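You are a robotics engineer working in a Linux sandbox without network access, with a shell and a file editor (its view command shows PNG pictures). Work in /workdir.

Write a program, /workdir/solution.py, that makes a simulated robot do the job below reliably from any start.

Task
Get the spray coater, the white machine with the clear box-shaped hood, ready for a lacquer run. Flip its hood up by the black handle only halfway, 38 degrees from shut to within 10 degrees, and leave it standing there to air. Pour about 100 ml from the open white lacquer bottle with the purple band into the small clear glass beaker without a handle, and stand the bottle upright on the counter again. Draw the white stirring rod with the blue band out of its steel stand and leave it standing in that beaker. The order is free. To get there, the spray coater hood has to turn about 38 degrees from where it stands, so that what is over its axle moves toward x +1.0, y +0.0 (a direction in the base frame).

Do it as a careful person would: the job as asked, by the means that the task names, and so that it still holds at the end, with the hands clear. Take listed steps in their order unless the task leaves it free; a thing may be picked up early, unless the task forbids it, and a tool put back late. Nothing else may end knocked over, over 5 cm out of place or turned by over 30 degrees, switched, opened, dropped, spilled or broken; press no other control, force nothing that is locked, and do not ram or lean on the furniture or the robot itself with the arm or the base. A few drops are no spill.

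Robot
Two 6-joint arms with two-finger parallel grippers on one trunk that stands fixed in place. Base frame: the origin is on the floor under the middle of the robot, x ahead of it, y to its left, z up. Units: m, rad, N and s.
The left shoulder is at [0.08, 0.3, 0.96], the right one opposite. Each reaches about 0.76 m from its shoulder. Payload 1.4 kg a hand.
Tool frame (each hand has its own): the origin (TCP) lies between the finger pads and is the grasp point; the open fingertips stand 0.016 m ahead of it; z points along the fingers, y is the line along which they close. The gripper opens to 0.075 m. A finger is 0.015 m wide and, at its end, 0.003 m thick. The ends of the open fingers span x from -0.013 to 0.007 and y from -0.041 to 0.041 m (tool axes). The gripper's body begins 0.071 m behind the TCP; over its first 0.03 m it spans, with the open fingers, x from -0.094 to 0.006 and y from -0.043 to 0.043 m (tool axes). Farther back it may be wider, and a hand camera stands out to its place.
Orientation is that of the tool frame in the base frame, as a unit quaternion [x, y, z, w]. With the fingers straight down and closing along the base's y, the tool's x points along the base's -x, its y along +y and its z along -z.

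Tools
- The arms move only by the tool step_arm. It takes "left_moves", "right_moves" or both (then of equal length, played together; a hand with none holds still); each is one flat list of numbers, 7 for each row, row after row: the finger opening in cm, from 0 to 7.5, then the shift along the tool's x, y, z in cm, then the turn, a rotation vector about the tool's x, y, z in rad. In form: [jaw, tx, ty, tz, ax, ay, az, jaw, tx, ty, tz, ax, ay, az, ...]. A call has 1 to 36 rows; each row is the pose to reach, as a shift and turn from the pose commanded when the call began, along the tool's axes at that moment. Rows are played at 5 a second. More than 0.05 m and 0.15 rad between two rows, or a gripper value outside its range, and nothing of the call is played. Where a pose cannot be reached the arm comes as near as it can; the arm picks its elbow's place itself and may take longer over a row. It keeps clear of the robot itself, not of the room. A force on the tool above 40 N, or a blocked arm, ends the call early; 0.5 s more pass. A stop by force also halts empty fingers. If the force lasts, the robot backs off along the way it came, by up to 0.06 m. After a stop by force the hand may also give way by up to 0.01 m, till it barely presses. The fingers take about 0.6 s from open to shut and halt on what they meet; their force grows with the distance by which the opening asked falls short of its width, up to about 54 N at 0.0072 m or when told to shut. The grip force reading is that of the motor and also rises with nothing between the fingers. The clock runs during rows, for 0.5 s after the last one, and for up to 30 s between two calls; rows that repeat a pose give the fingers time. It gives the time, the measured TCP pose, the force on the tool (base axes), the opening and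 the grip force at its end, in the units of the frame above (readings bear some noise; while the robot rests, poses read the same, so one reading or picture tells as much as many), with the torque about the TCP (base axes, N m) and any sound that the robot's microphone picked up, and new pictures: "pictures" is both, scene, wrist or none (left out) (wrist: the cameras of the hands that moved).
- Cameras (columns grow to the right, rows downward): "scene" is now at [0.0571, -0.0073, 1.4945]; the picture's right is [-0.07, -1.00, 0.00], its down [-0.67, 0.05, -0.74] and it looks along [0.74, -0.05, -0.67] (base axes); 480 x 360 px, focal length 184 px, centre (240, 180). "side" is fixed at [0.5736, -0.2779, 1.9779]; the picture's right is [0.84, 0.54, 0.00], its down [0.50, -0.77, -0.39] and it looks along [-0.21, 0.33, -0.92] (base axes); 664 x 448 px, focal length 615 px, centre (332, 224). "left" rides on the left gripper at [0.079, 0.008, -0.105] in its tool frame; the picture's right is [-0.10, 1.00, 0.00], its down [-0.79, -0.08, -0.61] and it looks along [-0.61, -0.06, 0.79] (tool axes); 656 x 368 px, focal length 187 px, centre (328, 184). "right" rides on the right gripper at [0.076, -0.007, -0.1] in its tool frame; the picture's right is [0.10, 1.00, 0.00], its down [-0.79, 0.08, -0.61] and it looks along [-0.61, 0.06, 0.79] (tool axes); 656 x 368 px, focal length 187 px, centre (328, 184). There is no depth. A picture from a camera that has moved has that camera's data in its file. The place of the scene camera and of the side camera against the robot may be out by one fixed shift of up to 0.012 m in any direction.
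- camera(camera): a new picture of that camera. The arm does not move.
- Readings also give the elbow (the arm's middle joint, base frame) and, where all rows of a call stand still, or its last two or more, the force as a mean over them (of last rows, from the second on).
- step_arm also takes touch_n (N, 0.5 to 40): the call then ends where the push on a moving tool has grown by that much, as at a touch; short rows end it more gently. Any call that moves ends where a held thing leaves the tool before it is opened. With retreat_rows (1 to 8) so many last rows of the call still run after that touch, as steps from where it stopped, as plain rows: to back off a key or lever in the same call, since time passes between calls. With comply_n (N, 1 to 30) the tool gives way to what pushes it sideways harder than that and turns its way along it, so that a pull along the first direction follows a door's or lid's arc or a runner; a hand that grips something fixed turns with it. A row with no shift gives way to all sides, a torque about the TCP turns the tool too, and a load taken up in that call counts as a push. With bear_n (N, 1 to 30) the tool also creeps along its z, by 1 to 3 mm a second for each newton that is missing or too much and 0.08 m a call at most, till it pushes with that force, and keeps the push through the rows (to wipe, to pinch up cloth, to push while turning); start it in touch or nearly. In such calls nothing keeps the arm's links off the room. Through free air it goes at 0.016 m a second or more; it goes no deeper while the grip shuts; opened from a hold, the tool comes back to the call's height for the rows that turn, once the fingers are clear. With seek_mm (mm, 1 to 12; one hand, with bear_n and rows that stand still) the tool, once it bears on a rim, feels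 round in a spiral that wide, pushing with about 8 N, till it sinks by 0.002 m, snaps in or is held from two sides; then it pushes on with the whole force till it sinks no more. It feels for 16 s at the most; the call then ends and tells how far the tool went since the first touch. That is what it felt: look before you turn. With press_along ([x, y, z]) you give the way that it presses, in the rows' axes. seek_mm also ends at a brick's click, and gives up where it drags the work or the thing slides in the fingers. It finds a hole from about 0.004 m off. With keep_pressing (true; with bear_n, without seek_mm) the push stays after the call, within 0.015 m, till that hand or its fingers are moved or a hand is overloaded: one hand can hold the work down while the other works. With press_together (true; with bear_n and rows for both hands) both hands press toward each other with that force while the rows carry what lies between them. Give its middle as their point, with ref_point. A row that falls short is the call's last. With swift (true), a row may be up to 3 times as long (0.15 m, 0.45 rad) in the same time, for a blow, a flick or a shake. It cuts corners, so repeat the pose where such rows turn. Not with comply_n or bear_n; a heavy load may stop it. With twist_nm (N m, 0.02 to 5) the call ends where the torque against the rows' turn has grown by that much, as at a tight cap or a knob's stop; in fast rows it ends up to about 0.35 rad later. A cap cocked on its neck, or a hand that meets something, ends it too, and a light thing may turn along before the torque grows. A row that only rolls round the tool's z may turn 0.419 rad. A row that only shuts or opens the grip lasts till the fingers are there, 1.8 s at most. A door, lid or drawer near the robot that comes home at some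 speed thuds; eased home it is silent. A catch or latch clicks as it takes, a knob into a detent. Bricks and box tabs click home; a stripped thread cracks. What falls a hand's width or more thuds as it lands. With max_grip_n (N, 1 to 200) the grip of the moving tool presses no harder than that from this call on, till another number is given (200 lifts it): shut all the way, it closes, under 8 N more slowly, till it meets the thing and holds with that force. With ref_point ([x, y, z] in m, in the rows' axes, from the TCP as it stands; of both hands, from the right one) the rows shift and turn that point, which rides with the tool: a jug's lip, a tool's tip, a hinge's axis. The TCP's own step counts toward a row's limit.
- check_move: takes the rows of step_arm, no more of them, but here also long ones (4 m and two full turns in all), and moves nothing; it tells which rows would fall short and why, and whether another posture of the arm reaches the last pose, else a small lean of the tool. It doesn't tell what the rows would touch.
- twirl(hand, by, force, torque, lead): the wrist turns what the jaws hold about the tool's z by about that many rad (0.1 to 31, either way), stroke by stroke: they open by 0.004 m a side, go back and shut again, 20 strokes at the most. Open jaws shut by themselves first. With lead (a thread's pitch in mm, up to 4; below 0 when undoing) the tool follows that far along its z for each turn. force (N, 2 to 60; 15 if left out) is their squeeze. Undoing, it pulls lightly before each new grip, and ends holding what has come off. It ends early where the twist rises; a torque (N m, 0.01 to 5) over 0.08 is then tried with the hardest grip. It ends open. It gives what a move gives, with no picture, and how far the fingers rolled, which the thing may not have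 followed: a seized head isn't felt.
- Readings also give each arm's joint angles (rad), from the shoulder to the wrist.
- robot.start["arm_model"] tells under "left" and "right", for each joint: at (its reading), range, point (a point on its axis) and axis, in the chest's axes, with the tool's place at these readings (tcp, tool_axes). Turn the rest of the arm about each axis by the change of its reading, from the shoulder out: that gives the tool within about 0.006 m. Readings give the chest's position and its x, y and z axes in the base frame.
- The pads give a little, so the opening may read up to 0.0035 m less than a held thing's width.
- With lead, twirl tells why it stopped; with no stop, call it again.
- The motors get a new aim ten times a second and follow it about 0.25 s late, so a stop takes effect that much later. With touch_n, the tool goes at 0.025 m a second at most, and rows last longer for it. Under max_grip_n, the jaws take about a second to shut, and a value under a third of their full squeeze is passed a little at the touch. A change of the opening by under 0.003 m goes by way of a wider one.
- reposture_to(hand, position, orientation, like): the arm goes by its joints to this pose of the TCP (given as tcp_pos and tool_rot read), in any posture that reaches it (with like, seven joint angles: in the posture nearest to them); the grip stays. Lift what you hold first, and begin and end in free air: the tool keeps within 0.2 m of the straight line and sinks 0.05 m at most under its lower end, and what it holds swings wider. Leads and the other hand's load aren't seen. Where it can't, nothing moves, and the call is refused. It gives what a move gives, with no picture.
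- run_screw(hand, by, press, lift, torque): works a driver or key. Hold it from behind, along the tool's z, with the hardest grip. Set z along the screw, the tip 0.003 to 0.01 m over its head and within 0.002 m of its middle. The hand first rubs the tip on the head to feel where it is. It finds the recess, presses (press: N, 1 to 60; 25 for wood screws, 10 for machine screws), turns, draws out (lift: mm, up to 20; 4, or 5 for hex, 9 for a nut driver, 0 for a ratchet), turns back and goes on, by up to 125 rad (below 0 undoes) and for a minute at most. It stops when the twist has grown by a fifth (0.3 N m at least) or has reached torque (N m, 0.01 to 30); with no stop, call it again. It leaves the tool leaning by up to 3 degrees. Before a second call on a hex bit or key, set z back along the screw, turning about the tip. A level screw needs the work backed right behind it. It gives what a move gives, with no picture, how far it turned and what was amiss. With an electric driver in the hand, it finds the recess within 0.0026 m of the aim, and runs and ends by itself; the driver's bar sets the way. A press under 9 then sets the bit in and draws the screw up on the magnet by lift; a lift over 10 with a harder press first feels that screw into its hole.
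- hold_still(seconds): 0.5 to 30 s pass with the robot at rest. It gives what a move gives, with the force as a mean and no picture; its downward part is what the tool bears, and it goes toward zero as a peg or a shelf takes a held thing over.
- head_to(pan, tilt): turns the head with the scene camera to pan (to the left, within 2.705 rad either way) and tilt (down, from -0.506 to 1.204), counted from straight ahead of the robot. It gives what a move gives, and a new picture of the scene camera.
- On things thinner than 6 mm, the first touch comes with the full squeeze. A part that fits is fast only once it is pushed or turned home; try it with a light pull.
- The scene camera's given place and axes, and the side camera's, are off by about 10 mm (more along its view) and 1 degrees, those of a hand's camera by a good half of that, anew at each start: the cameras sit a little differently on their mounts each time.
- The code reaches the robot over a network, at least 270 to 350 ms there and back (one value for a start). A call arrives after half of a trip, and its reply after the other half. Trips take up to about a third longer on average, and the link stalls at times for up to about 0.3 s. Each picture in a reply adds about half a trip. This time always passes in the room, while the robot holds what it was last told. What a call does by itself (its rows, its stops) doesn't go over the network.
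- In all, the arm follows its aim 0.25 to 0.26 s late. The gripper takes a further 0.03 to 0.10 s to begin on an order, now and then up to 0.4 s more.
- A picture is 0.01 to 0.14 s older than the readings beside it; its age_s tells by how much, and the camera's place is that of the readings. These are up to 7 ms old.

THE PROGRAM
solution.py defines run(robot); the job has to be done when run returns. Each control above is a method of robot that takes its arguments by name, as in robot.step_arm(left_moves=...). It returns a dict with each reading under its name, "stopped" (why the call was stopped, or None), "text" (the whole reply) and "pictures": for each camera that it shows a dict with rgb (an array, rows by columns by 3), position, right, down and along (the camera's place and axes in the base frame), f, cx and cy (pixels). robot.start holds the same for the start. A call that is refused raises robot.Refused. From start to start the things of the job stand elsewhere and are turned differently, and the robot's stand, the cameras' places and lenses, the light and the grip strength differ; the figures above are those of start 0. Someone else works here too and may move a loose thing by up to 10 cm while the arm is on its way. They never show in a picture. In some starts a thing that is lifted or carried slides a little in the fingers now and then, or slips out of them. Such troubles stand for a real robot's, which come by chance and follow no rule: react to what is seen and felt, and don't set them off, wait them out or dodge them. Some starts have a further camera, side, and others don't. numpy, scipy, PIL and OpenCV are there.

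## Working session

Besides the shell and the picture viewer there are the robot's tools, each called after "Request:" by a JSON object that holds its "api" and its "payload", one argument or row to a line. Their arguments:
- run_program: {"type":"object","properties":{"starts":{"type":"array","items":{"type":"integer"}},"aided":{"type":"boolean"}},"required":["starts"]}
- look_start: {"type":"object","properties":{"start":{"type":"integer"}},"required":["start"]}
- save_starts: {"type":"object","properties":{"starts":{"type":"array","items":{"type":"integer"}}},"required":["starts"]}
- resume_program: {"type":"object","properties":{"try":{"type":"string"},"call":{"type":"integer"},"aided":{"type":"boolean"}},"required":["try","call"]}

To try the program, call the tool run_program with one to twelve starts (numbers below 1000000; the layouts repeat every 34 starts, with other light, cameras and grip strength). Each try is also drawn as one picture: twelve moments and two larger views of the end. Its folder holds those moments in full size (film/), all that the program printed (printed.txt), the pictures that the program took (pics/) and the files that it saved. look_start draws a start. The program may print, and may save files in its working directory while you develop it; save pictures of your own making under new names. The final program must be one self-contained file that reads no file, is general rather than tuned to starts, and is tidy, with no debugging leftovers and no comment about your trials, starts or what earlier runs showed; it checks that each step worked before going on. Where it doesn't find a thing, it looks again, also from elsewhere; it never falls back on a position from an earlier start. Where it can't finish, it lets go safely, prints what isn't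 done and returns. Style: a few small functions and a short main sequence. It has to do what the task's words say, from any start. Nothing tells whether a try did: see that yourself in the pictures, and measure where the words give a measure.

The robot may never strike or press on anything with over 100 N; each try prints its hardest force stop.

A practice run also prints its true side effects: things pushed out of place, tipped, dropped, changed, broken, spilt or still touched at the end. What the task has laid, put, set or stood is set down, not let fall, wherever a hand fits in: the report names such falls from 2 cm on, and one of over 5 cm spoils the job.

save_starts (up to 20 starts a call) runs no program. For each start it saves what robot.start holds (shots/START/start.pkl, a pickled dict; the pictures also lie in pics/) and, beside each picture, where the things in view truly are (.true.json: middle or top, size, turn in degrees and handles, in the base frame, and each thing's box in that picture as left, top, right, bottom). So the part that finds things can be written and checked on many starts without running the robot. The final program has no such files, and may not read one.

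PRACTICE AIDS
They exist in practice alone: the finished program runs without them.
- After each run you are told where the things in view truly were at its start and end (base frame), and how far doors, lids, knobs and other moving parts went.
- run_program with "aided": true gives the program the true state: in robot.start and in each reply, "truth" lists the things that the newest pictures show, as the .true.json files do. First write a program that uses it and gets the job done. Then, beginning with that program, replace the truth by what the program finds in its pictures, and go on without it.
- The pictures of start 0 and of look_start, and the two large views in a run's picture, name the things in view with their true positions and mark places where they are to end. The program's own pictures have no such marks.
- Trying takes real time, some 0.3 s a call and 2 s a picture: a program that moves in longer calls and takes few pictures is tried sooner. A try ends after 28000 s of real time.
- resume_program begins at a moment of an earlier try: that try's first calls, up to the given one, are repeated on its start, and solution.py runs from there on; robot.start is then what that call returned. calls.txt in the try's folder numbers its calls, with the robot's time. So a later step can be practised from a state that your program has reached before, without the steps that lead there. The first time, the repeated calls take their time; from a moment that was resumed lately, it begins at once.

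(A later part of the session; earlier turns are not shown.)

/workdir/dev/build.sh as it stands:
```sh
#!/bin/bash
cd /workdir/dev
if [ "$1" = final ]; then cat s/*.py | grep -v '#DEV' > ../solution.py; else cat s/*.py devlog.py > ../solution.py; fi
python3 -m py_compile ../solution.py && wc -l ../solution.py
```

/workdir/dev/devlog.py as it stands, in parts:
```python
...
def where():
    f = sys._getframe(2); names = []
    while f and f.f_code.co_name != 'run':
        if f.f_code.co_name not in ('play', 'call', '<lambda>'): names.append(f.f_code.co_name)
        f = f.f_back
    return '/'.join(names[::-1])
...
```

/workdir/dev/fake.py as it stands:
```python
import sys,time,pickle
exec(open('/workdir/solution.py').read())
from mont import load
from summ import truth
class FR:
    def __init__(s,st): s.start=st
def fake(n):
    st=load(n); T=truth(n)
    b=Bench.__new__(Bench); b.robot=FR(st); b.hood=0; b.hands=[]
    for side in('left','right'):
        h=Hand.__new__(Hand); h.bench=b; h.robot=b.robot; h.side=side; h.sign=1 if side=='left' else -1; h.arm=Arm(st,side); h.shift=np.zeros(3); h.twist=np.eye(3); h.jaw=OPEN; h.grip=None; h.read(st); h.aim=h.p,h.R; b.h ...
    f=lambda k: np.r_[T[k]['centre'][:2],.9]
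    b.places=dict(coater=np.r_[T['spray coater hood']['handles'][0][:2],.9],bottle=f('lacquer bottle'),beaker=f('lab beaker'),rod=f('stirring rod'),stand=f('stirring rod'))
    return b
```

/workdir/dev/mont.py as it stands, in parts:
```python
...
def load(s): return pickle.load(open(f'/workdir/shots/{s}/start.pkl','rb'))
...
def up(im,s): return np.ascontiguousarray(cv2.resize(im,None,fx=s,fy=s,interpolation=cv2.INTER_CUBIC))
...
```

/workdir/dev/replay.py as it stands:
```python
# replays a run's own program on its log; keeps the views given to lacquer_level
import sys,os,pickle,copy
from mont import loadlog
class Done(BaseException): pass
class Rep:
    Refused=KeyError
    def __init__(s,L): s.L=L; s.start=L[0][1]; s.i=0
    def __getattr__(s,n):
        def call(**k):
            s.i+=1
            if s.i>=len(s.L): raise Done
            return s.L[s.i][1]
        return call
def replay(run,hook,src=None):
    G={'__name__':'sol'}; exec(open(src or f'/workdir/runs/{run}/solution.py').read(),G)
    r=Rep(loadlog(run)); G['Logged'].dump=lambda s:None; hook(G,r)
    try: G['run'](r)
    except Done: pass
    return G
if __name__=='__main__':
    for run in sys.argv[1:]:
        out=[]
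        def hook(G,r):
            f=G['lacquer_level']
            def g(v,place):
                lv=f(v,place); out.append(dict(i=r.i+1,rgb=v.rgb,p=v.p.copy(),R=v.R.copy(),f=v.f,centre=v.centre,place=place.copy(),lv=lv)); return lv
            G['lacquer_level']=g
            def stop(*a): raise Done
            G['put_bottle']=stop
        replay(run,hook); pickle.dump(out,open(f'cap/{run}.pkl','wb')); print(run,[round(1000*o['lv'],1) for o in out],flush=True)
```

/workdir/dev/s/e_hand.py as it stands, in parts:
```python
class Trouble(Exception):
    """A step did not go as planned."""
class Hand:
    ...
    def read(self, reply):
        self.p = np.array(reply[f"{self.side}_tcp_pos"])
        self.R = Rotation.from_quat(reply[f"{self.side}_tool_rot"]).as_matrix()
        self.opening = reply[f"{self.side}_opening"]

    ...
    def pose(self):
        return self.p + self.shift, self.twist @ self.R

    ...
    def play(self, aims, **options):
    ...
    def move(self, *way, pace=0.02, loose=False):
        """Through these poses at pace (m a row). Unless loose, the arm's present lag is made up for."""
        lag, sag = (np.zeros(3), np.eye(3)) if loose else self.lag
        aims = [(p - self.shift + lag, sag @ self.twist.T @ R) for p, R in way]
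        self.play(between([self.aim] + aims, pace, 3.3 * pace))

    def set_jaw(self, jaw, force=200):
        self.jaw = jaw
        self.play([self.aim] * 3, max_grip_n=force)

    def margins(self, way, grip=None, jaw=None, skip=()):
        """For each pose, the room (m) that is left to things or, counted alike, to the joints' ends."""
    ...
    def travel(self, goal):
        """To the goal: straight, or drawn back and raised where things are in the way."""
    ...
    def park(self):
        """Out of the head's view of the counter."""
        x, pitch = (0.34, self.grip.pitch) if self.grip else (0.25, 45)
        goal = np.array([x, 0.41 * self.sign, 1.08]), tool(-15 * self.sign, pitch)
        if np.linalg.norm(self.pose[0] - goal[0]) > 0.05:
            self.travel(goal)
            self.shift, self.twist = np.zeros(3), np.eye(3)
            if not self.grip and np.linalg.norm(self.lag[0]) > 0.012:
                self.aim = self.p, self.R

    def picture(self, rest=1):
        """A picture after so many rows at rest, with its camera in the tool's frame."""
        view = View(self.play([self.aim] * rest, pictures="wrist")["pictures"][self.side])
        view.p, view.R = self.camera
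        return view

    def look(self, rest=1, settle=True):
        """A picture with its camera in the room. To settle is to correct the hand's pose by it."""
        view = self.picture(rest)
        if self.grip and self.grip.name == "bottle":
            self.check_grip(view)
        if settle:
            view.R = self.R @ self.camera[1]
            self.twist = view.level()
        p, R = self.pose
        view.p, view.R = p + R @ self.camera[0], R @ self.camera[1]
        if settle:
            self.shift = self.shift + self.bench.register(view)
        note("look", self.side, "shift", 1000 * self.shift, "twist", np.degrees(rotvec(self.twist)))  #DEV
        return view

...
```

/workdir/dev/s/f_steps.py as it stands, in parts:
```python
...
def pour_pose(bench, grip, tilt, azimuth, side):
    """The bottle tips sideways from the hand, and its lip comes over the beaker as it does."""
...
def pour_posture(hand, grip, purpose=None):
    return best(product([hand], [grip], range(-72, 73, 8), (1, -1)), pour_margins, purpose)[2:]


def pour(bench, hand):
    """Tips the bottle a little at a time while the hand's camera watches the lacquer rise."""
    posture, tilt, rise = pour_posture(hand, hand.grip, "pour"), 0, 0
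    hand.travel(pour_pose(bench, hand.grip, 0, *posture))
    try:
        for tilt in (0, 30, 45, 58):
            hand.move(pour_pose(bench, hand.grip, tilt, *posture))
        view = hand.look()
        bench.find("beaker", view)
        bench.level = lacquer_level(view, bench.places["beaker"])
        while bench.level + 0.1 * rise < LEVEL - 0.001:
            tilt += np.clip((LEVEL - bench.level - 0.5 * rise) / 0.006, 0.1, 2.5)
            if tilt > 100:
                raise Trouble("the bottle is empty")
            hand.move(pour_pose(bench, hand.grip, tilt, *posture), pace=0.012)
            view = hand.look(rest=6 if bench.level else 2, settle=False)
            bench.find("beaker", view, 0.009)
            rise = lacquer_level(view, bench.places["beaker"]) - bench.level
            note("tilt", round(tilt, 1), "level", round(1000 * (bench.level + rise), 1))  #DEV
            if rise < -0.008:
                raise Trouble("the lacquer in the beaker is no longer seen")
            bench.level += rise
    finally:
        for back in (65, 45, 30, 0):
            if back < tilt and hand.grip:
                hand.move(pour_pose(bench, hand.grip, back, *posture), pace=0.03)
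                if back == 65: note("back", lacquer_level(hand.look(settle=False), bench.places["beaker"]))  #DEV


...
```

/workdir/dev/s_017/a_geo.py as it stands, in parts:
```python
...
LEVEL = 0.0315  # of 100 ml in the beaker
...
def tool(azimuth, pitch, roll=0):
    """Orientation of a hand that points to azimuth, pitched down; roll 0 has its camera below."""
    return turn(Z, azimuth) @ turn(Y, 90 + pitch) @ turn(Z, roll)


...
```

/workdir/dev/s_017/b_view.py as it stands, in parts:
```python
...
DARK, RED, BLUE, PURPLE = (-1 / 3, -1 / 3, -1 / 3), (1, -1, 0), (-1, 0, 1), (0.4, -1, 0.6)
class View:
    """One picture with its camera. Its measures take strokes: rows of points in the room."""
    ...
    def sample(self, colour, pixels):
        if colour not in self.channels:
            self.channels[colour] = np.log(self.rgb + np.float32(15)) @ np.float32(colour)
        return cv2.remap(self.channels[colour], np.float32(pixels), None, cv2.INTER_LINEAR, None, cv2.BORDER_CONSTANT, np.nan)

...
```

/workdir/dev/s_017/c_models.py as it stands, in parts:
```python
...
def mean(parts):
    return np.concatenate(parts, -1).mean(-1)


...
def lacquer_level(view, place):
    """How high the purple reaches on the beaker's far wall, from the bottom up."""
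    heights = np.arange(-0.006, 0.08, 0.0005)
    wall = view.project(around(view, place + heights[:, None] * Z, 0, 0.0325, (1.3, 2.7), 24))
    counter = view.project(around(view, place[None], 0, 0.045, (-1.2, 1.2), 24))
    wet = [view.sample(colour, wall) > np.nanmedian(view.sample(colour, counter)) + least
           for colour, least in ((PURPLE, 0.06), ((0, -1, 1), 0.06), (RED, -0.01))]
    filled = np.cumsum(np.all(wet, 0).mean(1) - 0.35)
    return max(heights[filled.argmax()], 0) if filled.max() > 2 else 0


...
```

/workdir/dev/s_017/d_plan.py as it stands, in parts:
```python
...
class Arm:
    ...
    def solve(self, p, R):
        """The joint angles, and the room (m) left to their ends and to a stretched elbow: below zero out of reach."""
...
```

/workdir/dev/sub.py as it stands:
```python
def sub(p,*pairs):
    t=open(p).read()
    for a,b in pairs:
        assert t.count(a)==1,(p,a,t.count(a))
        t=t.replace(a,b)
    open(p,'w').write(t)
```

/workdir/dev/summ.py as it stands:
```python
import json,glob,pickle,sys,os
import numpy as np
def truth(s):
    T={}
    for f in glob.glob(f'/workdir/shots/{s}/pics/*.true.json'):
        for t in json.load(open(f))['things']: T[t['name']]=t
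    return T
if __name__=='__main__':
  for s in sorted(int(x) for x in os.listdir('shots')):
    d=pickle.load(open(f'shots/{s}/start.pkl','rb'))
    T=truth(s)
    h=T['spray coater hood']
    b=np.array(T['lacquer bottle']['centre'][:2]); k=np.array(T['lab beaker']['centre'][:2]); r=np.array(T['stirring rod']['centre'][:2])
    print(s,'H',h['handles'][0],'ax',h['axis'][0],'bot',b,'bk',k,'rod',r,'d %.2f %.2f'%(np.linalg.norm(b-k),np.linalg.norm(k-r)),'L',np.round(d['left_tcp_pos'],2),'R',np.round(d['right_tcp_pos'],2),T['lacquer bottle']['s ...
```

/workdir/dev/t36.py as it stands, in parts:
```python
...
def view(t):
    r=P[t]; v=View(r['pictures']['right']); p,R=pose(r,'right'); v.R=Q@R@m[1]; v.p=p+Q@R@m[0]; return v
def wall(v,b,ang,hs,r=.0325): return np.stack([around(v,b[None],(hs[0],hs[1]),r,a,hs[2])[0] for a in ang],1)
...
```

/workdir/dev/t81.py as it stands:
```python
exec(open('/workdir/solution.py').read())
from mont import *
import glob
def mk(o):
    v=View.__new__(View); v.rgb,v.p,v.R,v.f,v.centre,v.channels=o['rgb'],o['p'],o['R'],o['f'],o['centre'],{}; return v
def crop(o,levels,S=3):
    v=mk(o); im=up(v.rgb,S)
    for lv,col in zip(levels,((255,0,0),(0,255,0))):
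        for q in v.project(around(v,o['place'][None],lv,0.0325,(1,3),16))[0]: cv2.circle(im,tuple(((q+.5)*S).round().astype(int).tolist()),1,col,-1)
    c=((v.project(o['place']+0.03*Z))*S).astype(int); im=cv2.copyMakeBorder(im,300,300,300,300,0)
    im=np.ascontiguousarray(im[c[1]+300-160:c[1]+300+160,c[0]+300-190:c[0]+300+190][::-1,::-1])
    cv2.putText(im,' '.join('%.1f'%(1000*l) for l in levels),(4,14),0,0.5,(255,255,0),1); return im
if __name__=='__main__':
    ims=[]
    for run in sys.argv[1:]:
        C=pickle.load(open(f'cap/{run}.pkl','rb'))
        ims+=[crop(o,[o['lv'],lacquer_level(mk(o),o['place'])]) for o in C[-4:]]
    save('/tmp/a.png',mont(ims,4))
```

View /tmp/a.png

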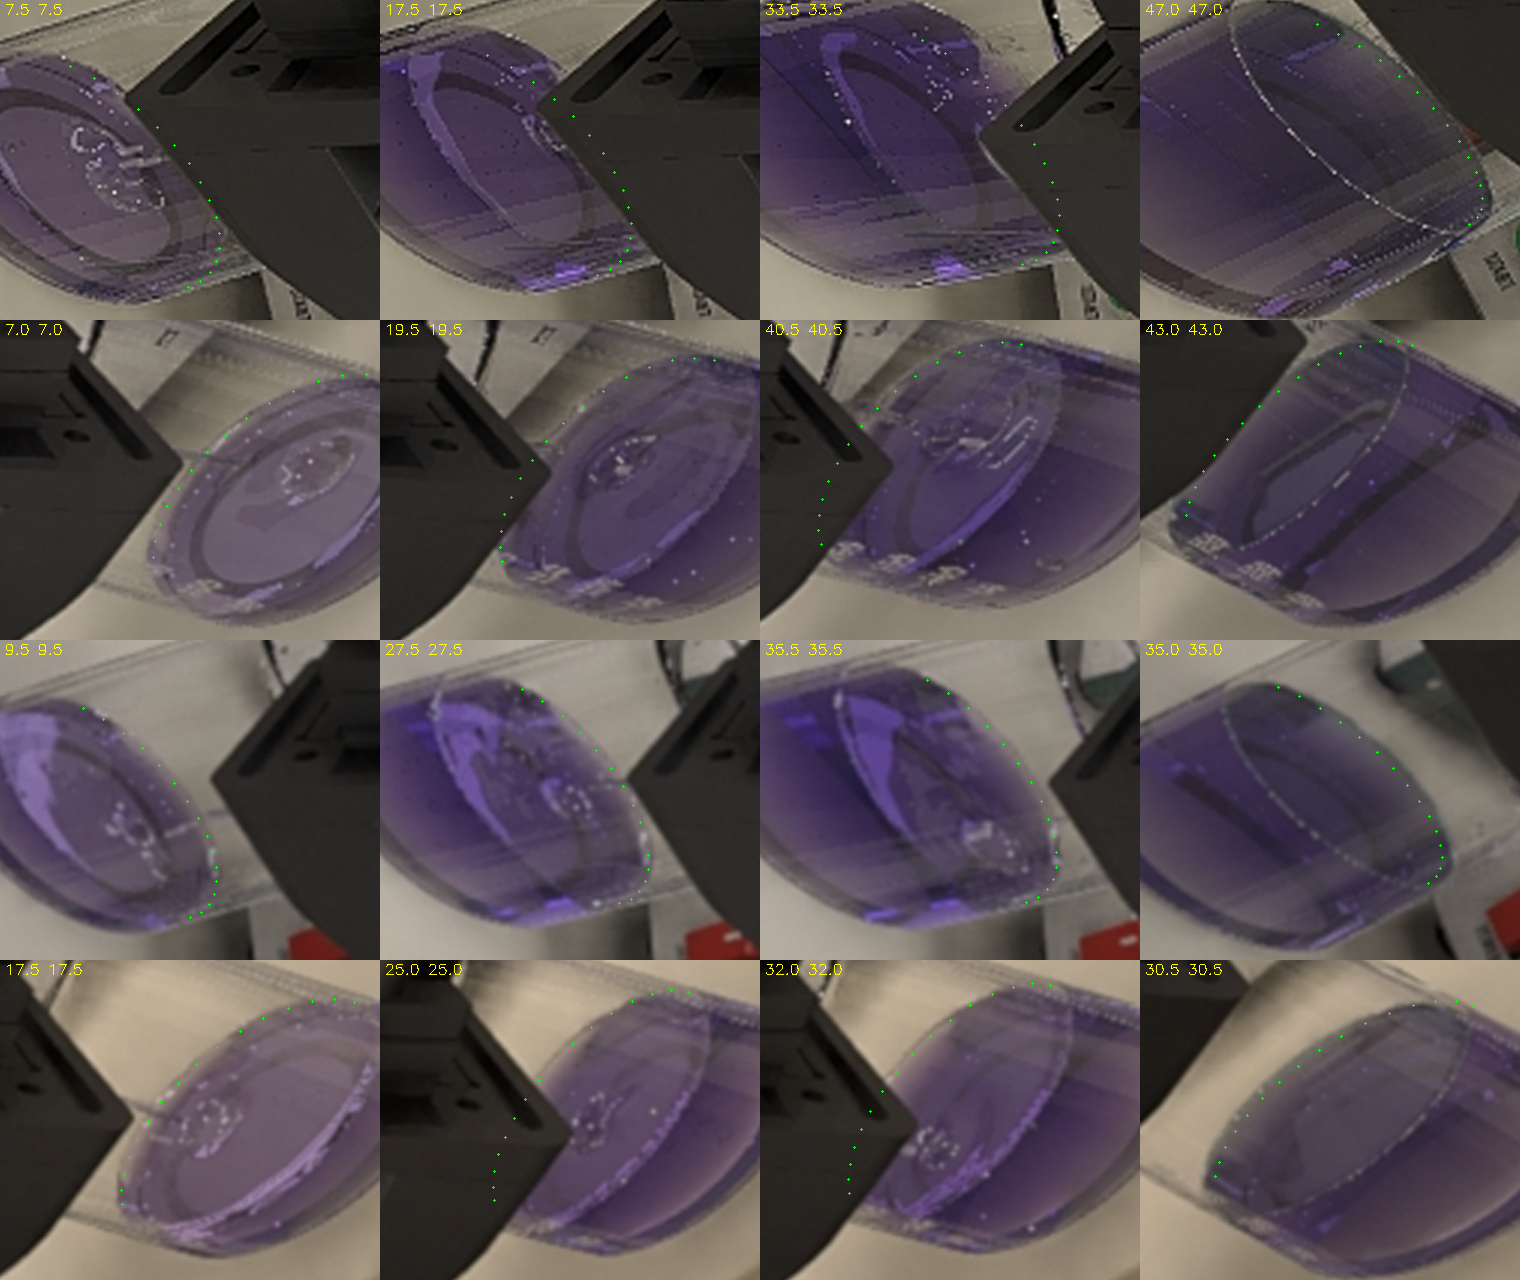

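```bash
cd /workdir/dev; cat > /tmp/ed.py <<'EOF'
import sys; sys.path.insert(0,'/workdir/dev')
from sub import sub
sub('s/c_models.py',
('''    """How high the purple reaches on the beaker's far wall, from the bottom up."""
''','''    """How high the purple reaches on the beaker's far wall. Dark spots, such as a finger, count neither way."""
'''),
('0.0325, (1.3, 2.7), 24))','0.0325, (1.2, 2.8), 32))'),
('''    wet = [view.sample(colour, wall) > np.nanmedian(view.sample(colour, counter)) + least
           for colour, least in ((PURPLE, 0.06), ((0, -1, 1), 0.06), (RED, -0.01))]
    filled = np.cumsum(np.all(wet, 0).mean(1) - 0.35)
''','''    purple, blue, red, dark = (view.sample(colour, wall) - np.nanmedian(view.sample(colour, counter))
                               for colour in (PURPLE, (0, -1, 1), RED, DARK))
    wet = (purple > 0.06) & (blue > 0.06) & (red > -0.01)
    filled = np.cumsum(np.where(wet, 0.65, np.where(dark > 0.6, -0.05, -0.5)).mean(1))
'''))
EOF
python3 /tmp/ed.py; ./build.sh; python3 t81.py 018_start218 018_start210 018_start211 018_start212
python3 - <<'EOF'
import sys; sys.argv=['x']; 
exec(open('/workdir/dev/t81.py').read().split("if __name__")[0])
for f in sorted(glob.glob('cap/*.pkl')):
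    C=pickle.load(open(f,'rb')); print(f[4:-4],' '.join('%.0f/%.0f'%(1000*o['lv'],1000*lacquer_level(mk(o),o['place'])) for o in C).replace('0/0 ','.'))
EOF
```

```text
985 ../solution.py
014_start14 
014_start26 
015_start0 
016_start1 ....0/0
016_start13 ..........4/2 14/14 26/26 31/31 29/29
016_start16 ..........4/4 14/14 24/24 31/31 31/31
016_start2 ..........4/4 16/15 26/26 30/30 31/30 30/30
016_start5 ..........6/6 18/18 27/28 32/32 31/33
016_start7 
017_start41 
017_start69 
017_start74 
017_start82 66/0
018_start205 ........2/2 18/18 25/26 32/33 31/30
018_start210 .........7/7 20/21 41/43 43/44
018_start211 ........3/3 9/9 29/29 29/29
018_start212 ........3/3 10/10 32/33 33/34
018_start218 ........3/3 8/9 18/25 34/45 47/48
018_start220 ........3/3 10/9 28/27 36/36 35/35
```

View /tmp/a.png

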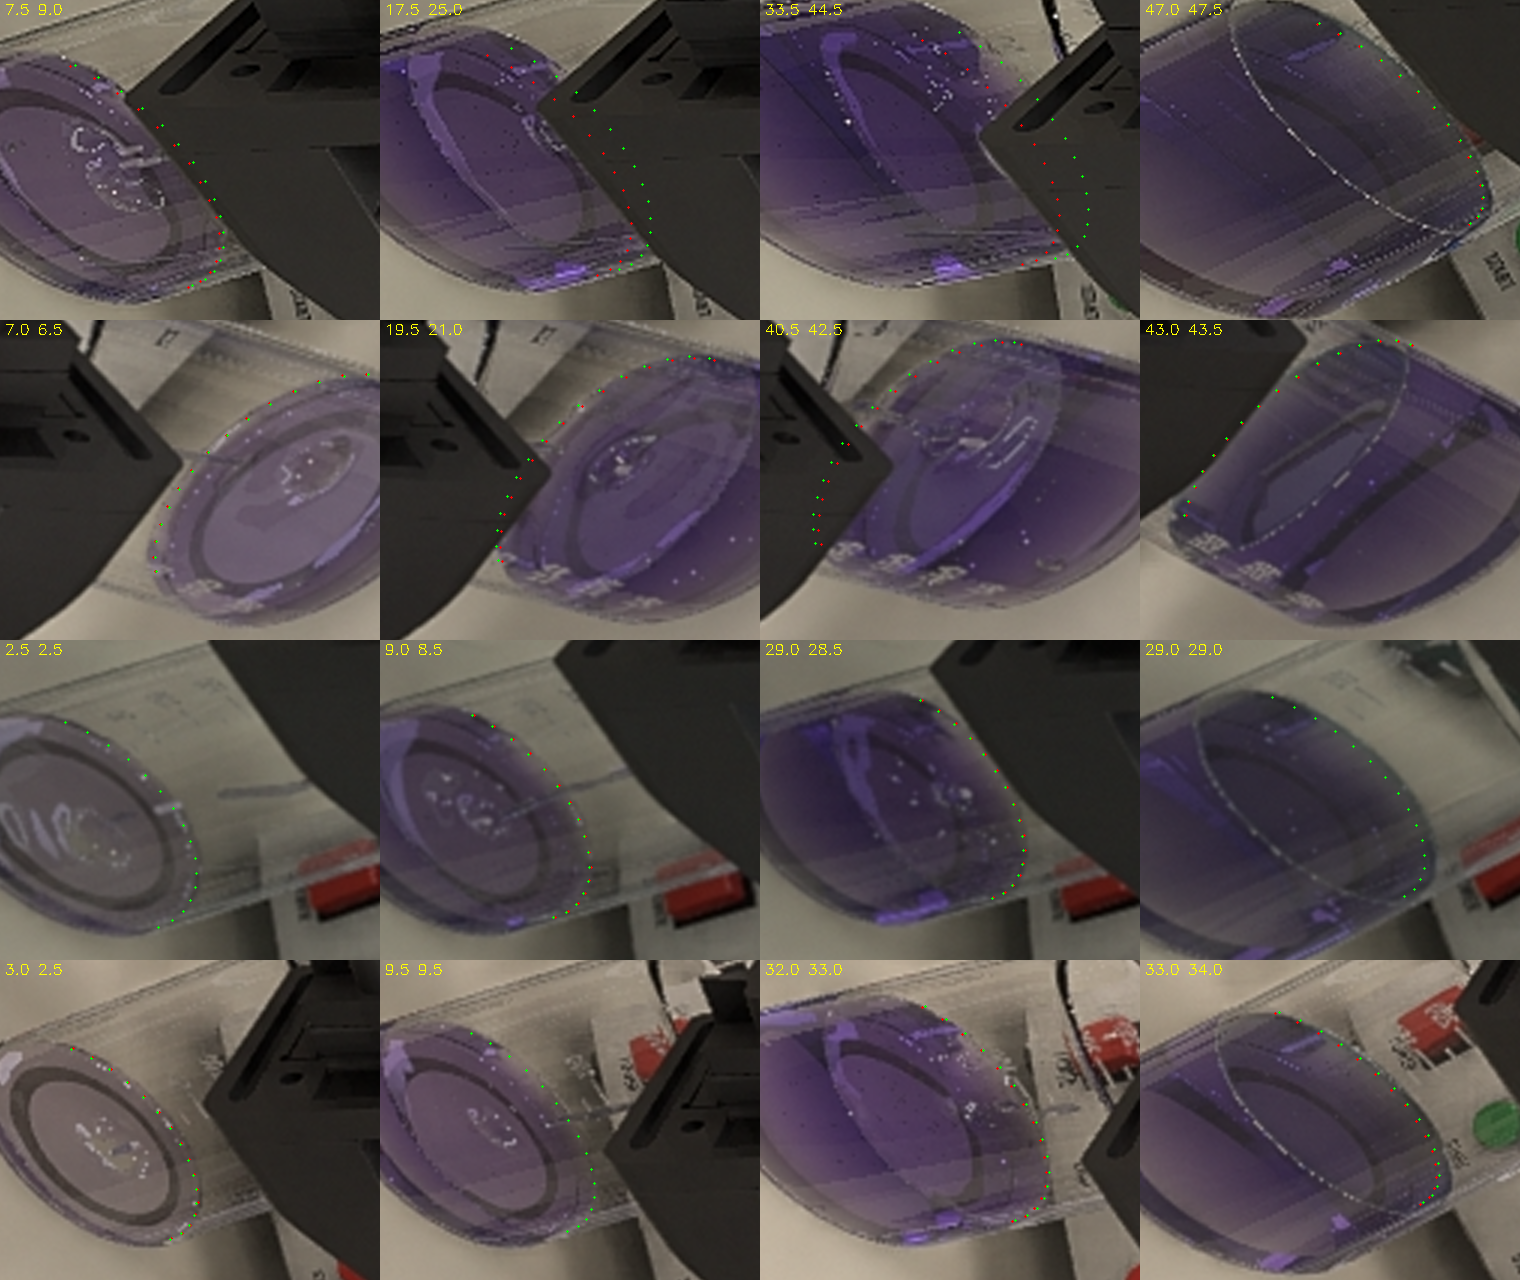

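```bash
cd /workdir/dev; cat > t82.py <<'EOF'
from replay import *
import numpy as np
def hook(G,r):
    f=G['Hand'].travel
    def g(s,goal):
        try: f(s,goal)
        except G['Trouble']:
            np.set_printoptions(precision=0,suppress=True)
            print('pose',1000*s.pose[0],'places',{k:1000*v for k,v in s.bench.places.items()},s.jaw)
            for way in ([s.pose,goal],[s.pose,(np.array([.3,s.pose[0][1],1.25]),s.pose[1]),(np.array([.25,.41,1.25]),goal[1]),goal]):
                W=[s.pose]+G['between'](way,.02,.15)
                print(1000*s.margins(W,None,s.jaw)); print(1000*s.margins(W,None,s.jaw,skip=['rod'])); 
                p,R=map(np.array,zip(*W)); q,room=s.arm.solve(p-s.shift,s.twist.T@R); print(1000*room); print(np.degrees(q[[0,3,6,9]]), np.degrees(s.arm.span.T))
            raise Done
    G['Hand'].travel=g
replay('018_start205',hook)
EOF
python3 t82.py
```

```text
pose [ 343.   13. 1091.] places {'coater': array([596.,  73., 900.]), 'bottle': array([ 483., -139.,  900.]), 'beaker': array([450., -14., 902.]), 'rod': array([378.,   5., 902.]), 'stand': array([453., 184., 900.])} 0.03
[ 18.  23.  34.  50.  68.  86. 104. 123. 124. 118. 112. 105.  99.  92.  83.  73.  62.  48.  34.  21.   9.  -7.]
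[ 63.  68.  74.  82.  91. 102. 113. 125. 124. 118. 112. 105.  99.  92.  83.  73.  62.  48.  34.  21.   9.  -7.]
[121. 125. 130. 134. 140. 143. 137. 131. 124. 118. 112. 105.  99.  92.  83.  73.  62.  48.  34.  21.   9.  -7.]
[[ 63. -10. 107.  22. 132.  27.]
 [ 59. -21. 114.  29. 127.  26.]
 [ 52. -31. 118.  36. 120.  23.]
 [ 40. -40. 120.  43. 109.  17.]] [[-148.  -88.    2.  -88.    2. -118.]
 [ 173.  118.  175.   88.  178.  118.]]
[  18.   21.   27.   40.   45.   41.   36.   32.   28.   23.   30.   34.   37.   37.   33.   30.   26.   22.   19.   15.   12.    7.    0.  -61. -160. -342. -482. -662. -771. -812. -818. -861. -684.
 -871. -480. -321. -220. -140.  -70.   -7.]
[  63.   58.   54.   49.   45.   41.   36.   32.   28.   23.   30.   34.   37.   37.   33.   30.   26.   22.   19.   15.   12.    7.    0.  -61. -160. -342. -482. -662. -771. -812. -818. -861. -684.
 -871. -480. -321. -220. -140.  -70.   -7.]
[ 121.  119.  118.  116.  110.   93.   77.   60.   43.   26.   30.   34.   37.   37.   33.   30.   26.   22.   19.   15.   12.    7.    0.  -61. -160. -342. -482. -662. -771. -812. -818. -861. -684.
 -871. -480. -321. -220. -140.  -70.   -7.]
[[ 63. -10. 107.  22. 132.  27.]
 [ 66.  -8.  94.  36. 134.  28.]
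 [ 68.  -4.  76.  51. 136.  30.]
 [ 71.   5.  50.  69. 138.  33.]] [[-148.  -88.    2.  -88.    2. -118.]
 [ 173.  118.  175.   88.  178.  118.]]
```

```bash
cd /workdir/dev; cat > t83.py <<'EOF'
from fake import *
b=fake(1); h=b.hands[0]
for x,z,pitch in [(.25,1.08,45),(.25,1.08,55),(.25,1.05,55),(.25,1.08,65),(.27,1.08,50),(.27,1.08,55),(.28,1.06,50),(.34,1.08,20),(.34,1.08,9),(.34,1.08,38),(.36,1.08,9),(.38,1.08,9),(.38,1.08,20),(.36,1.04,20)]:
    out=[]
    for az in(-15,0,15,25):
        p=np.array([[x,.41,z]]); R=tool(az,pitch)[None]; q,room=h.arm.solve(p,R); out.append(int(1000*room[0]))
        if az==-15: qq=np.degrees(q[0]).round()
    print(x,z,pitch,out,qq)
EOF
python3 t83.py
```

```text
0.25 1.08 45 [28, 55, 72, 77] [-51. -25. 106.  77.  50. -58.]
0.25 1.08 55 [19, 38, 49, 53] [-43. -21. 100.  80.  61. -53.]
0.25 1.05 55 [36, 54, 65, 68] [-43. -23. 109.  74.  61. -53.]
0.25 1.08 65 [8, 19, 27, 29] [-36. -15.  94.  85.  71. -49.]
0.27 1.08 50 [35, 56, 68, 71] [-43. -21. 102.  75.  57. -51.]
0.27 1.08 55 [28, 45, 55, 58] [-39. -18.  99.  77.  62. -49.]
0.28 1.06 50 [50, 70, 81, 84] [-41. -21. 107.  69.  58. -48.]
0.34 1.08 20 [86, 112, 105, 104] [-46. -28. 125.  30.  35. -31.]
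0.34 1.08 9 [64, 81, 75, 74] [-50. -33. 138.   5.  27. -18.]
0.34 1.08 38 [91, 114, 124, 124] [-37. -18. 107.  53.  51. -39.]
0.36 1.08 9 [75, 84, 78, 78] [-46. -30. 137.   0.  31. -15.]
0.38 1.08 9 [84, 88, 82, 83] [-42. -26. 136.  -4.  34. -14.]
0.38 1.08 20 [101, 119, 113, 113] [-39. -22. 123.  21.  41. -25.]
0.36 1.04 20 [94, 91, 84, 84] [-42. -25. 134.  16.  38. -28.]
```

```bash
cd /workdir/dev; cat > /tmp/ed.py <<'EOF'
import sys; sys.path.insert(0,'/workdir/dev')
from sub import sub
sub('s/e_hand.py',
('tool(-15 * self.sign, pitch)','tool(0, pitch)'),
('''    def set_jaw(self''','''    def nudge(self, start, end):
        """Moves the aim by the small step between these poses, which the joints follow more evenly than a move."""
        self.play([(self.aim[0] + end[0] - start[0], end[1] @ start[1].T @ self.aim[1])])

    def set_jaw(self'''),
('''    def picture(self, rest=1):
        """A picture after so many rows at rest, with its camera in the tool's frame."""
        view = View(self.play([self.aim] * rest, pictures''','''    def picture(self):
        """A picture at rest, with its camera in the tool's frame."""
        view = View(self.play([self.aim], pictures'''),
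('def look(self, rest=1, settle=True)','def look(self, settle=True)'),
('self.picture(rest)','self.picture()'),
)
sub('s/f_steps.py',
('''    posture, tilt, rise = pour_posture(hand, hand.grip, "pour"), 0, 0
    hand.travel(pour_pose(bench, hand.grip, 0, *posture))
''','''    def pose(tilt):
        return pour_pose(bench, hand.grip, tilt, *posture)

    posture, tilt, rise = pour_posture(hand, hand.grip, "pour"), 0, 0
    hand.travel(pose(0))
'''),
('''58):
            hand.move(pour_pose(bench, hand.grip, tilt, *posture))''','''58):
            hand.move(pose(tilt))'''),
('''        while bench.level + 0.1 * rise < LEVEL - 0.001:
            tilt += np.clip((LEVEL - bench.level - 0.5 * rise) / 0.006, 0.1, 2.5)
            if tilt > 100:
                raise Trouble("the bottle is empty")
            hand.move(pour_pose(bench, hand.grip, tilt, *posture), pace=0.012)
            view = hand.look(rest=6 if bench.level else 2, settle=False)
''','''        while bench.level + rise / 2 < LEVEL - 0.0005:
            step = 2.2 if not bench.level else 0.8 * (rise < 0.0018)
            tilt += step
            if tilt > 100:
                raise Trouble("the bottle is empty")
            if not bench.level or np.linalg.norm((pose(tilt)[0] - hand.pose[0])[:2]) > 0.009:
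                hand.move(pose(tilt), pace=0.012)
            elif step:
                hand.nudge(pose(tilt - step), pose(tilt))
            view = hand.look(settle=False)
'''),
('hand.move(pour_pose(bench, hand.grip, back, *posture), pace=0.03)','hand.move(pose(back), pace=0.03)'),
)
EOF
python3 /tmp/ed.py; ./build.sh; sed -i "s/lv\[-7:\]/[x for x in lv if not x.endswith(':0')]/" ns.py
```

```text
996 ../solution.py
```

Request:
{"api": "run_program", "payload": {
  "starts": [218,222,224,236],
  "aided": true
}}

```text
start 218: the program ran to its end; ended at 241 s after 105 calls; force stops 0; side effects: none; picture: runs/019_start218/film.png
truly, at the start (base frame, m): spray coater hood middle [0.727, 0.02, 1.112], turned to -0.0 degrees (shut 0.0, open 75.0); lacquer bottle middle [0.478, -0.16, 0.994], turned 118.0 degrees; lab beaker middle [0.561, 0.133, 0.947], turned 159.0 degrees; wash counter top [0.5, -0.15, 0.9], turned -90.0 degrees; stirring rod middle [0.445, 0.205, 1.008], turned -180.0 degrees; stirring rod stand middle [0.445, 0.205, 0.937], turned -180.0 degrees; lid middle [0.52, -0.31, 0.908], turned -180.0 degrees; potting mould middle [0.5, 0.513, 0.925], turned -90.0 degrees; spray coater power switch middle [0.603, 0.152, 0.946], turned to -7.0 degrees (shut -7.0, open 7.0); spray coater start button middle [0.604, 0.104, 0.946], slid to -0.0 (shut 0.0, open 0.003); spray coater stop button middle [0.604, 0.054, 0.946], slid to -0.0 (shut 0.0, open 0.003); vacuum chamber pump switch middle [0.633, 0.502, 0.943], turned to -7.0 degrees (shut -7.0, open 7.0); wash cupboard second door middle [0.41, 0.315, 0.493], turned to 0.0 degrees (shut 0.0, open 95.0); vacuum chamber power switch middle [0.633, 0.546, 0.943], turned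 to -7.0 degrees (shut -7.0, open 7.0); wash cupboard third door middle [0.41, -0.175, 0.493], turned to 0.0 degrees (shut 0.0, open 95.0); measuring jug middle [0.5, 0.673, 0.972], turned -90.0 degrees
truly, at the end (base frame, m): spray coater hood middle [0.73, 0.02, 1.233], turned to 38.2 degrees (shut 0.0, open 75.0); lacquer bottle middle [0.483, -0.163, 0.994], turned 113.0 degrees; lab beaker middle [0.561, 0.133, 0.947], turned 159.0 degrees; stirring rod middle [0.534, 0.132, 0.991], turned -169.0 degrees; potting mould middle [0.5, 0.513, 0.925], turned -90.0 degrees; stirring rod stand middle [0.445, 0.205, 0.937], turned 180.0 degrees; lid middle [0.52, -0.31, 0.908], turned -180.0 degrees; measuring jug middle [0.5, 0.673, 0.972], turned -90.0 degrees; vacuum chamber pump switch middle [0.633, 0.502, 0.943], turned to -7.0 degrees (shut -7.0, open 7.0); vacuum chamber power switch middle [0.633, 0.546, 0.943], turned to -7.0 degrees (shut -7.0, open 7.0)
truly, parts that move: spray coater hood turns from 0 (shut) to 75 (open) degrees: -0 at the start, -0 to 38.2 on the way, 38.2 at the end; spray coater power switch turns from -7 (shut) to 7 (open) degrees: -7 at the start, -7 to -7 on the way, -7 at the end; spray coater start button slides from 0 (shut) to 3 (open) mm: -0 at the start, -0 to -0 on the way, -0 at the end; spray coater stop button slides from 0 (shut) to 3 (open) mm: -0 at the start, -0 to -0 on the way, -0 at the end; vacuum chamber pump switch turns from -7 (shut) to 7 (open) degrees: -7 at the start, -7 to -7 on the way, -7 at the end; wash cupboard second door turns from 0 (shut) to 95 (open) degrees: 0 at the start, 0 to 0 on the way, 0 at the end; vacuum chamber power switch turns from -7 (shut) to 7 (open) degrees: -7 at the start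, -7 to -7 on the way, -7 at the end; wash cupboard third door turns from 0 (shut) to 95 (open) degrees: 0 at the start, 0 to 0 on the way, 0 at the end

start 222: the program ran to its end; ended at 246 s after 109 calls; force stops 0; side effects: none; picture: runs/019_start222/film.png
truly, at the start (base frame, m): spray coater hood middle [0.727, 0.07, 1.112], turned to -0.0 degrees (shut 0.0, open 75.0); lacquer bottle middle [0.588, -0.191, 0.994], turned 175.0 degrees; lab beaker middle [0.514, -0.091, 0.947], turned -176.0 degrees; wash counter top [0.5, -0.1, 0.9], turned -90.0 degrees; stirring rod middle [0.445, 0.161, 1.008], turned -180.0 degrees; stirring rod stand middle [0.445, 0.161, 0.937], turned -180.0 degrees; lid middle [0.52, -0.26, 0.908], turned -180.0 degrees; potting mould middle [0.5, 0.469, 0.925], turned -90.0 degrees; spray coater power switch middle [0.603, 0.202, 0.946], turned to -7.0 degrees (shut -7.0, open 7.0); measuring jug middle [0.5, 0.629, 0.972], turned -90.0 degrees; wash cupboard second door middle [0.41, 0.365, 0.493], turned to 0.0 degrees (shut 0.0, open 95.0); vacuum chamber pump switch middle [0.633, 0.552, 0.943], turned to -7.0 degrees (shut -7.0, open 7.0); ultraviolet curing box power switch middle [0.713, -0.311, 1.048], turned to -7.0 degrees (shut -7.0, open 7.0); wash cupboard third door middle [0.41, -0.125, 0.493], turned to 0.0 degrees (shut 0.0, open 95.0); ultraviolet curing box start button middle [0.714, -0.358, 1.048], slid to -0.0 (shut 0.0, open 0.003); vacuum chamber power switch middle [0.633, 0.596, 0.943], turned to -7.0 degrees (shut -7.0, open 7.0)
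truly, at the end (base frame, m): spray coater hood middle [0.73, 0.07, 1.234], turned to 38.5 degrees (shut 0.0, open 75.0); lacquer bottle middle [0.588, -0.19, 0.994], turned 175.0 degrees; lab beaker middle [0.514, -0.091, 0.947], turned -176.0 degrees; wash counter top [0.5, -0.1, 0.9], turned -90.0 degrees; stirring rod middle [0.496, -0.072, 0.991], turned 157.0 degrees; potting mould middle [0.5, 0.469, 0.925], turned -90.0 degrees; stirring rod stand middle [0.445, 0.161, 0.937], turned 180.0 degrees; lid middle [0.52, -0.26, 0.908], turned -180.0 degrees; measuring jug middle [0.5, 0.629, 0.972], turned -90.0 degrees; circuit board middle [0.5, -0.7, 0.908], turned -180.0 degrees; spray coater power switch middle [0.603, 0.202, 0.946], turned to -7.0 degrees (shut -7.0, open 7.0); vacuum chamber pump switch middle [0.633, 0.552, 0.943], turned to -7.0 degrees (shut -7.0, open 7.0)
truly, parts that move: spray coater hood turns from 0 (shut) to 75 (open) degrees: -0 at the start, -0 to 38.5 on the way, 38.5 at the end; spray coater power switch turns from -7 (shut) to 7 (open) degrees: -7 at the start, -7 to -7 on the way, -7 at the end; wash cupboard second door turns from 0 (shut) to 95 (open) degrees: 0 at the start, 0 to 0 on the way, 0 at the end; vacuum chamber pump switch turns from -7 (shut) to 7 (open) degrees: -7 at the start, -7 to -7 on the way, -7 at the end; ultraviolet curing box power switch turns from -7 (shut) to 7 (open) degrees: -7 at the start, -7 to -7 on the way, -7 at the end; wash cupboard third door turns from 0 (shut) to 95 (open) degrees: 0 at the start, 0 to 0 on the way, 0 at the end; ultraviolet curing box start button slides from 0 (shut) to 3 (open) mm: -0 at the start, -0 to -0 on the way, -0 at the end; vacuum chamber power switch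 turns from -7 (shut) to 7 (open) degrees: -7 at the start, -7 to -7 on the way, -7 at the end

start 224: the program ran to its end; ended at 262 s after 113 calls; force stops 0; side effects: none; picture: runs/019_start224/film.png
truly, at the start (base frame, m): spray coater hood middle [0.727, 0.07, 1.112], turned to -0.0 degrees (shut 0.0, open 75.0); lacquer bottle middle [0.591, -0.146, 0.994], turned -13.0 degrees; lab beaker middle [0.416, 0.083, 0.947], turned 88.0 degrees; wash counter top [0.5, -0.1, 0.9], turned -90.0 degrees; stirring rod middle [0.445, 0.283, 1.008], turned -180.0 degrees; stirring rod stand middle [0.445, 0.283, 0.937], turned -180.0 degrees; lid middle [0.52, -0.26, 0.908], turned -180.0 degrees; spray coater power switch middle [0.603, 0.202, 0.946], turned to -7.0 degrees (shut -7.0, open 7.0); spray coater start button middle [0.604, 0.154, 0.946], slid to -0.0 (shut 0.0, open 0.003); spray coater stop button middle [0.604, 0.104, 0.946], slid to -0.0 (shut 0.0, open 0.003); potting mould middle [0.5, 0.591, 0.925], turned -90.0 degrees; wash cupboard second door middle [0.41, 0.365, 0.493], turned to 0.0 degrees (shut 0.0, open 95.0); ultraviolet curing box power switch middle [0.713, -0.311, 1.048], turned to -7.0 degrees (shut -7.0, open 7.0); wash cupboard third door middle [0.41, -0.125, 0.493], turned to 0.0 degrees (shut 0.0, open 95.0); ultraviolet curing box start button middle [0.714, -0.358, 1.048], slid to -0.0 (shut 0.0, open 0.003); circuit board middle [0.5, -0.7, 0.908], turned -180.0 degrees
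truly, at the end (base frame, m): spray coater hood middle [0.73, 0.07, 1.232], turned to 38.1 degrees (shut 0.0, open 75.0); lacquer bottle middle [0.587, -0.145, 0.994], turned -14.0 degrees; lab beaker middle [0.416, 0.083, 0.947], turned 88.0 degrees; wash counter top [0.5, -0.1, 0.9], turned -90.0 degrees; stirring rod middle [0.395, 0.099, 0.991], turned 146.0 degrees; stirring rod stand middle [0.445, 0.283, 0.937], turned -180.0 degrees; potting mould middle [0.5, 0.591, 0.925], turned -90.0 degrees; lid middle [0.52, -0.26, 0.908], turned -180.0 degrees; circuit board middle [0.5, -0.7, 0.908], turned -180.0 degrees
truly, parts that move: spray coater hood turns from 0 (shut) to 75 (open) degrees: -0 at the start, -0 to 38.2 on the way, 38.1 at the end; spray coater power switch turns from -7 (shut) to 7 (open) degrees: -7 at the start, -7 to -7 on the way, -7 at the end; spray coater start button slides from 0 (shut) to 3 (open) mm: -0 at the start, -0 to -0 on the way, -0 at the end; spray coater stop button slides from 0 (shut) to 3 (open) mm: -0 at the start, -0 to -0 on the way, -0 at the end; wash cupboard second door turns from 0 (shut) to 95 (open) degrees: 0 at the start, 0 to 0 on the way, 0 at the end; ultraviolet curing box power switch turns from -7 (shut) to 7 (open) degrees: -7 at the start, -7 to -7 on the way, -7 at the end; wash cupboard third door turns from 0 (shut) to 95 (open) degrees: 0 at the start, 0 to 0 on the way, 0 at the end; ultraviolet curing box start button slides from 0 (shut) to 3 (open) mm: -0 at the start, -0 to -0 on the way, -0 at the end

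start 236: the program ran to its end; ended at 269 s after 114 calls; force stops 0; side effects: none; picture: runs/019_start236/film.png
truly, at the start (base frame, m): spray coater hood middle [0.727, 0.07, 1.112], turned to -0.0 degrees (shut 0.0, open 75.0); lacquer bottle middle [0.538, -0.18, 0.994], turned -66.0 degrees; lab beaker middle [0.538, 0.141, 0.947], turned 180.0 degrees; wash counter top [0.5, -0.1, 0.9], turned -90.0 degrees; stirring rod middle [0.445, 0.173, 1.008], turned -180.0 degrees; stirring rod stand middle [0.445, 0.173, 0.937], turned -180.0 degrees; lid middle [0.52, -0.26, 0.908], turned -180.0 degrees; potting mould middle [0.5, 0.481, 0.925], turned -90.0 degrees; spray coater power switch middle [0.603, 0.202, 0.946], turned to -7.0 degrees (shut -7.0, open 7.0); spray coater start button middle [0.604, 0.154, 0.946], slid to -0.0 (shut 0.0, open 0.003); spray coater stop button middle [0.604, 0.104, 0.946], slid to -0.0 (shut 0.0, open 0.003); measuring jug middle [0.5, 0.64, 0.972], turned -90.0 degrees; wash cupboard second door middle [0.41, 0.365, 0.493], turned to 0.0 degrees (shut 0.0, open 95.0); vacuum chamber pump switch middle [0.633, 0.552, 0.943], turned to -7.0 degrees (shut -7.0, open 7.0); ultraviolet curing box power switch middle [0.713, -0.311, 1.048], turned to -7.0 degrees (shut -7.0, open 7.0); wash cupboard third door middle [0.41, -0.125, 0.493], turned to 0.0 degrees (shut 0.0, open 95.0)
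truly, at the end (base frame, m): spray coater hood middle [0.728, 0.07, 1.226], turned to 36.1 degrees (shut 0.0, open 75.0); lacquer bottle middle [0.541, -0.184, 0.994], turned -60.0 degrees; lab beaker middle [0.538, 0.141, 0.947], turned 180.0 degrees; wash counter top [0.5, -0.1, 0.9], turned -90.0 degrees; stirring rod middle [0.448, 0.172, 1.008], turned 178.0 degrees; potting mould middle [0.5, 0.481, 0.925], turned -90.0 degrees; stirring rod stand middle [0.445, 0.173, 0.937], turned 180.0 degrees; lid middle [0.52, -0.26, 0.908], turned -180.0 degrees; measuring jug middle [0.5, 0.64, 0.972], turned -90.0 degrees; spray coater power switch middle [0.603, 0.202, 0.946], turned to -7.0 degrees (shut -7.0, open 7.0); vacuum chamber pump switch middle [0.633, 0.552, 0.943], turned to -7.0 degrees (shut -7.0, open 7.0); circuit board middle [0.5, -0.7, 0.908], turned -180.0 degrees; vacuum chamber power switch middle [0.633, 0.596, 0.943], turned to -7.0 degrees (shut -7.0, open 7.0); spray coater start button middle [0.604, 0.154, 0.946], slid to -0.0 (shut 0.0, open 0.003)
truly, parts that move: spray coater hood turns from 0 (shut) to 75 (open) degrees: -0 at the start, -0 to 36.1 on the way, 36.1 at the end; spray coater power switch turns from -7 (shut) to 7 (open) degrees: -7 at the start, -7 to -7 on the way, -7 at the end; spray coater start button slides from 0 (shut) to 3 (open) mm: -0 at the start, -0 to -0 on the way, -0 at the end; spray coater stop button slides from 0 (shut) to 3 (open) mm: -0 at the start, -0 to -0 on the way, -0 at the end; wash cupboard second door turns from 0 (shut) to 95 (open) degrees: 0 at the start, 0 to 0 on the way, 0 at the end; vacuum chamber pump switch turns from -7 (shut) to 7 (open) degrees: -7 at the start, -7 to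 -7 on the way, -7 at the end; ultraviolet curing box power switch turns from -7 (shut) to 7 (open) degrees: -7 at the start, -7 to -7 on the way, -7 at the end; wash cupboard third door turns from 0 (shut) to 95 (open) degrees: 0 at the start, 0 to 0 on the way, 0 at the end
Trying again, as the fingers missed the rod.
Trying again, as the rod has been moved.
Trying again, as the rod has been moved.
Not done: stand the stirring rod in the beaker, as the rod has been moved.
```

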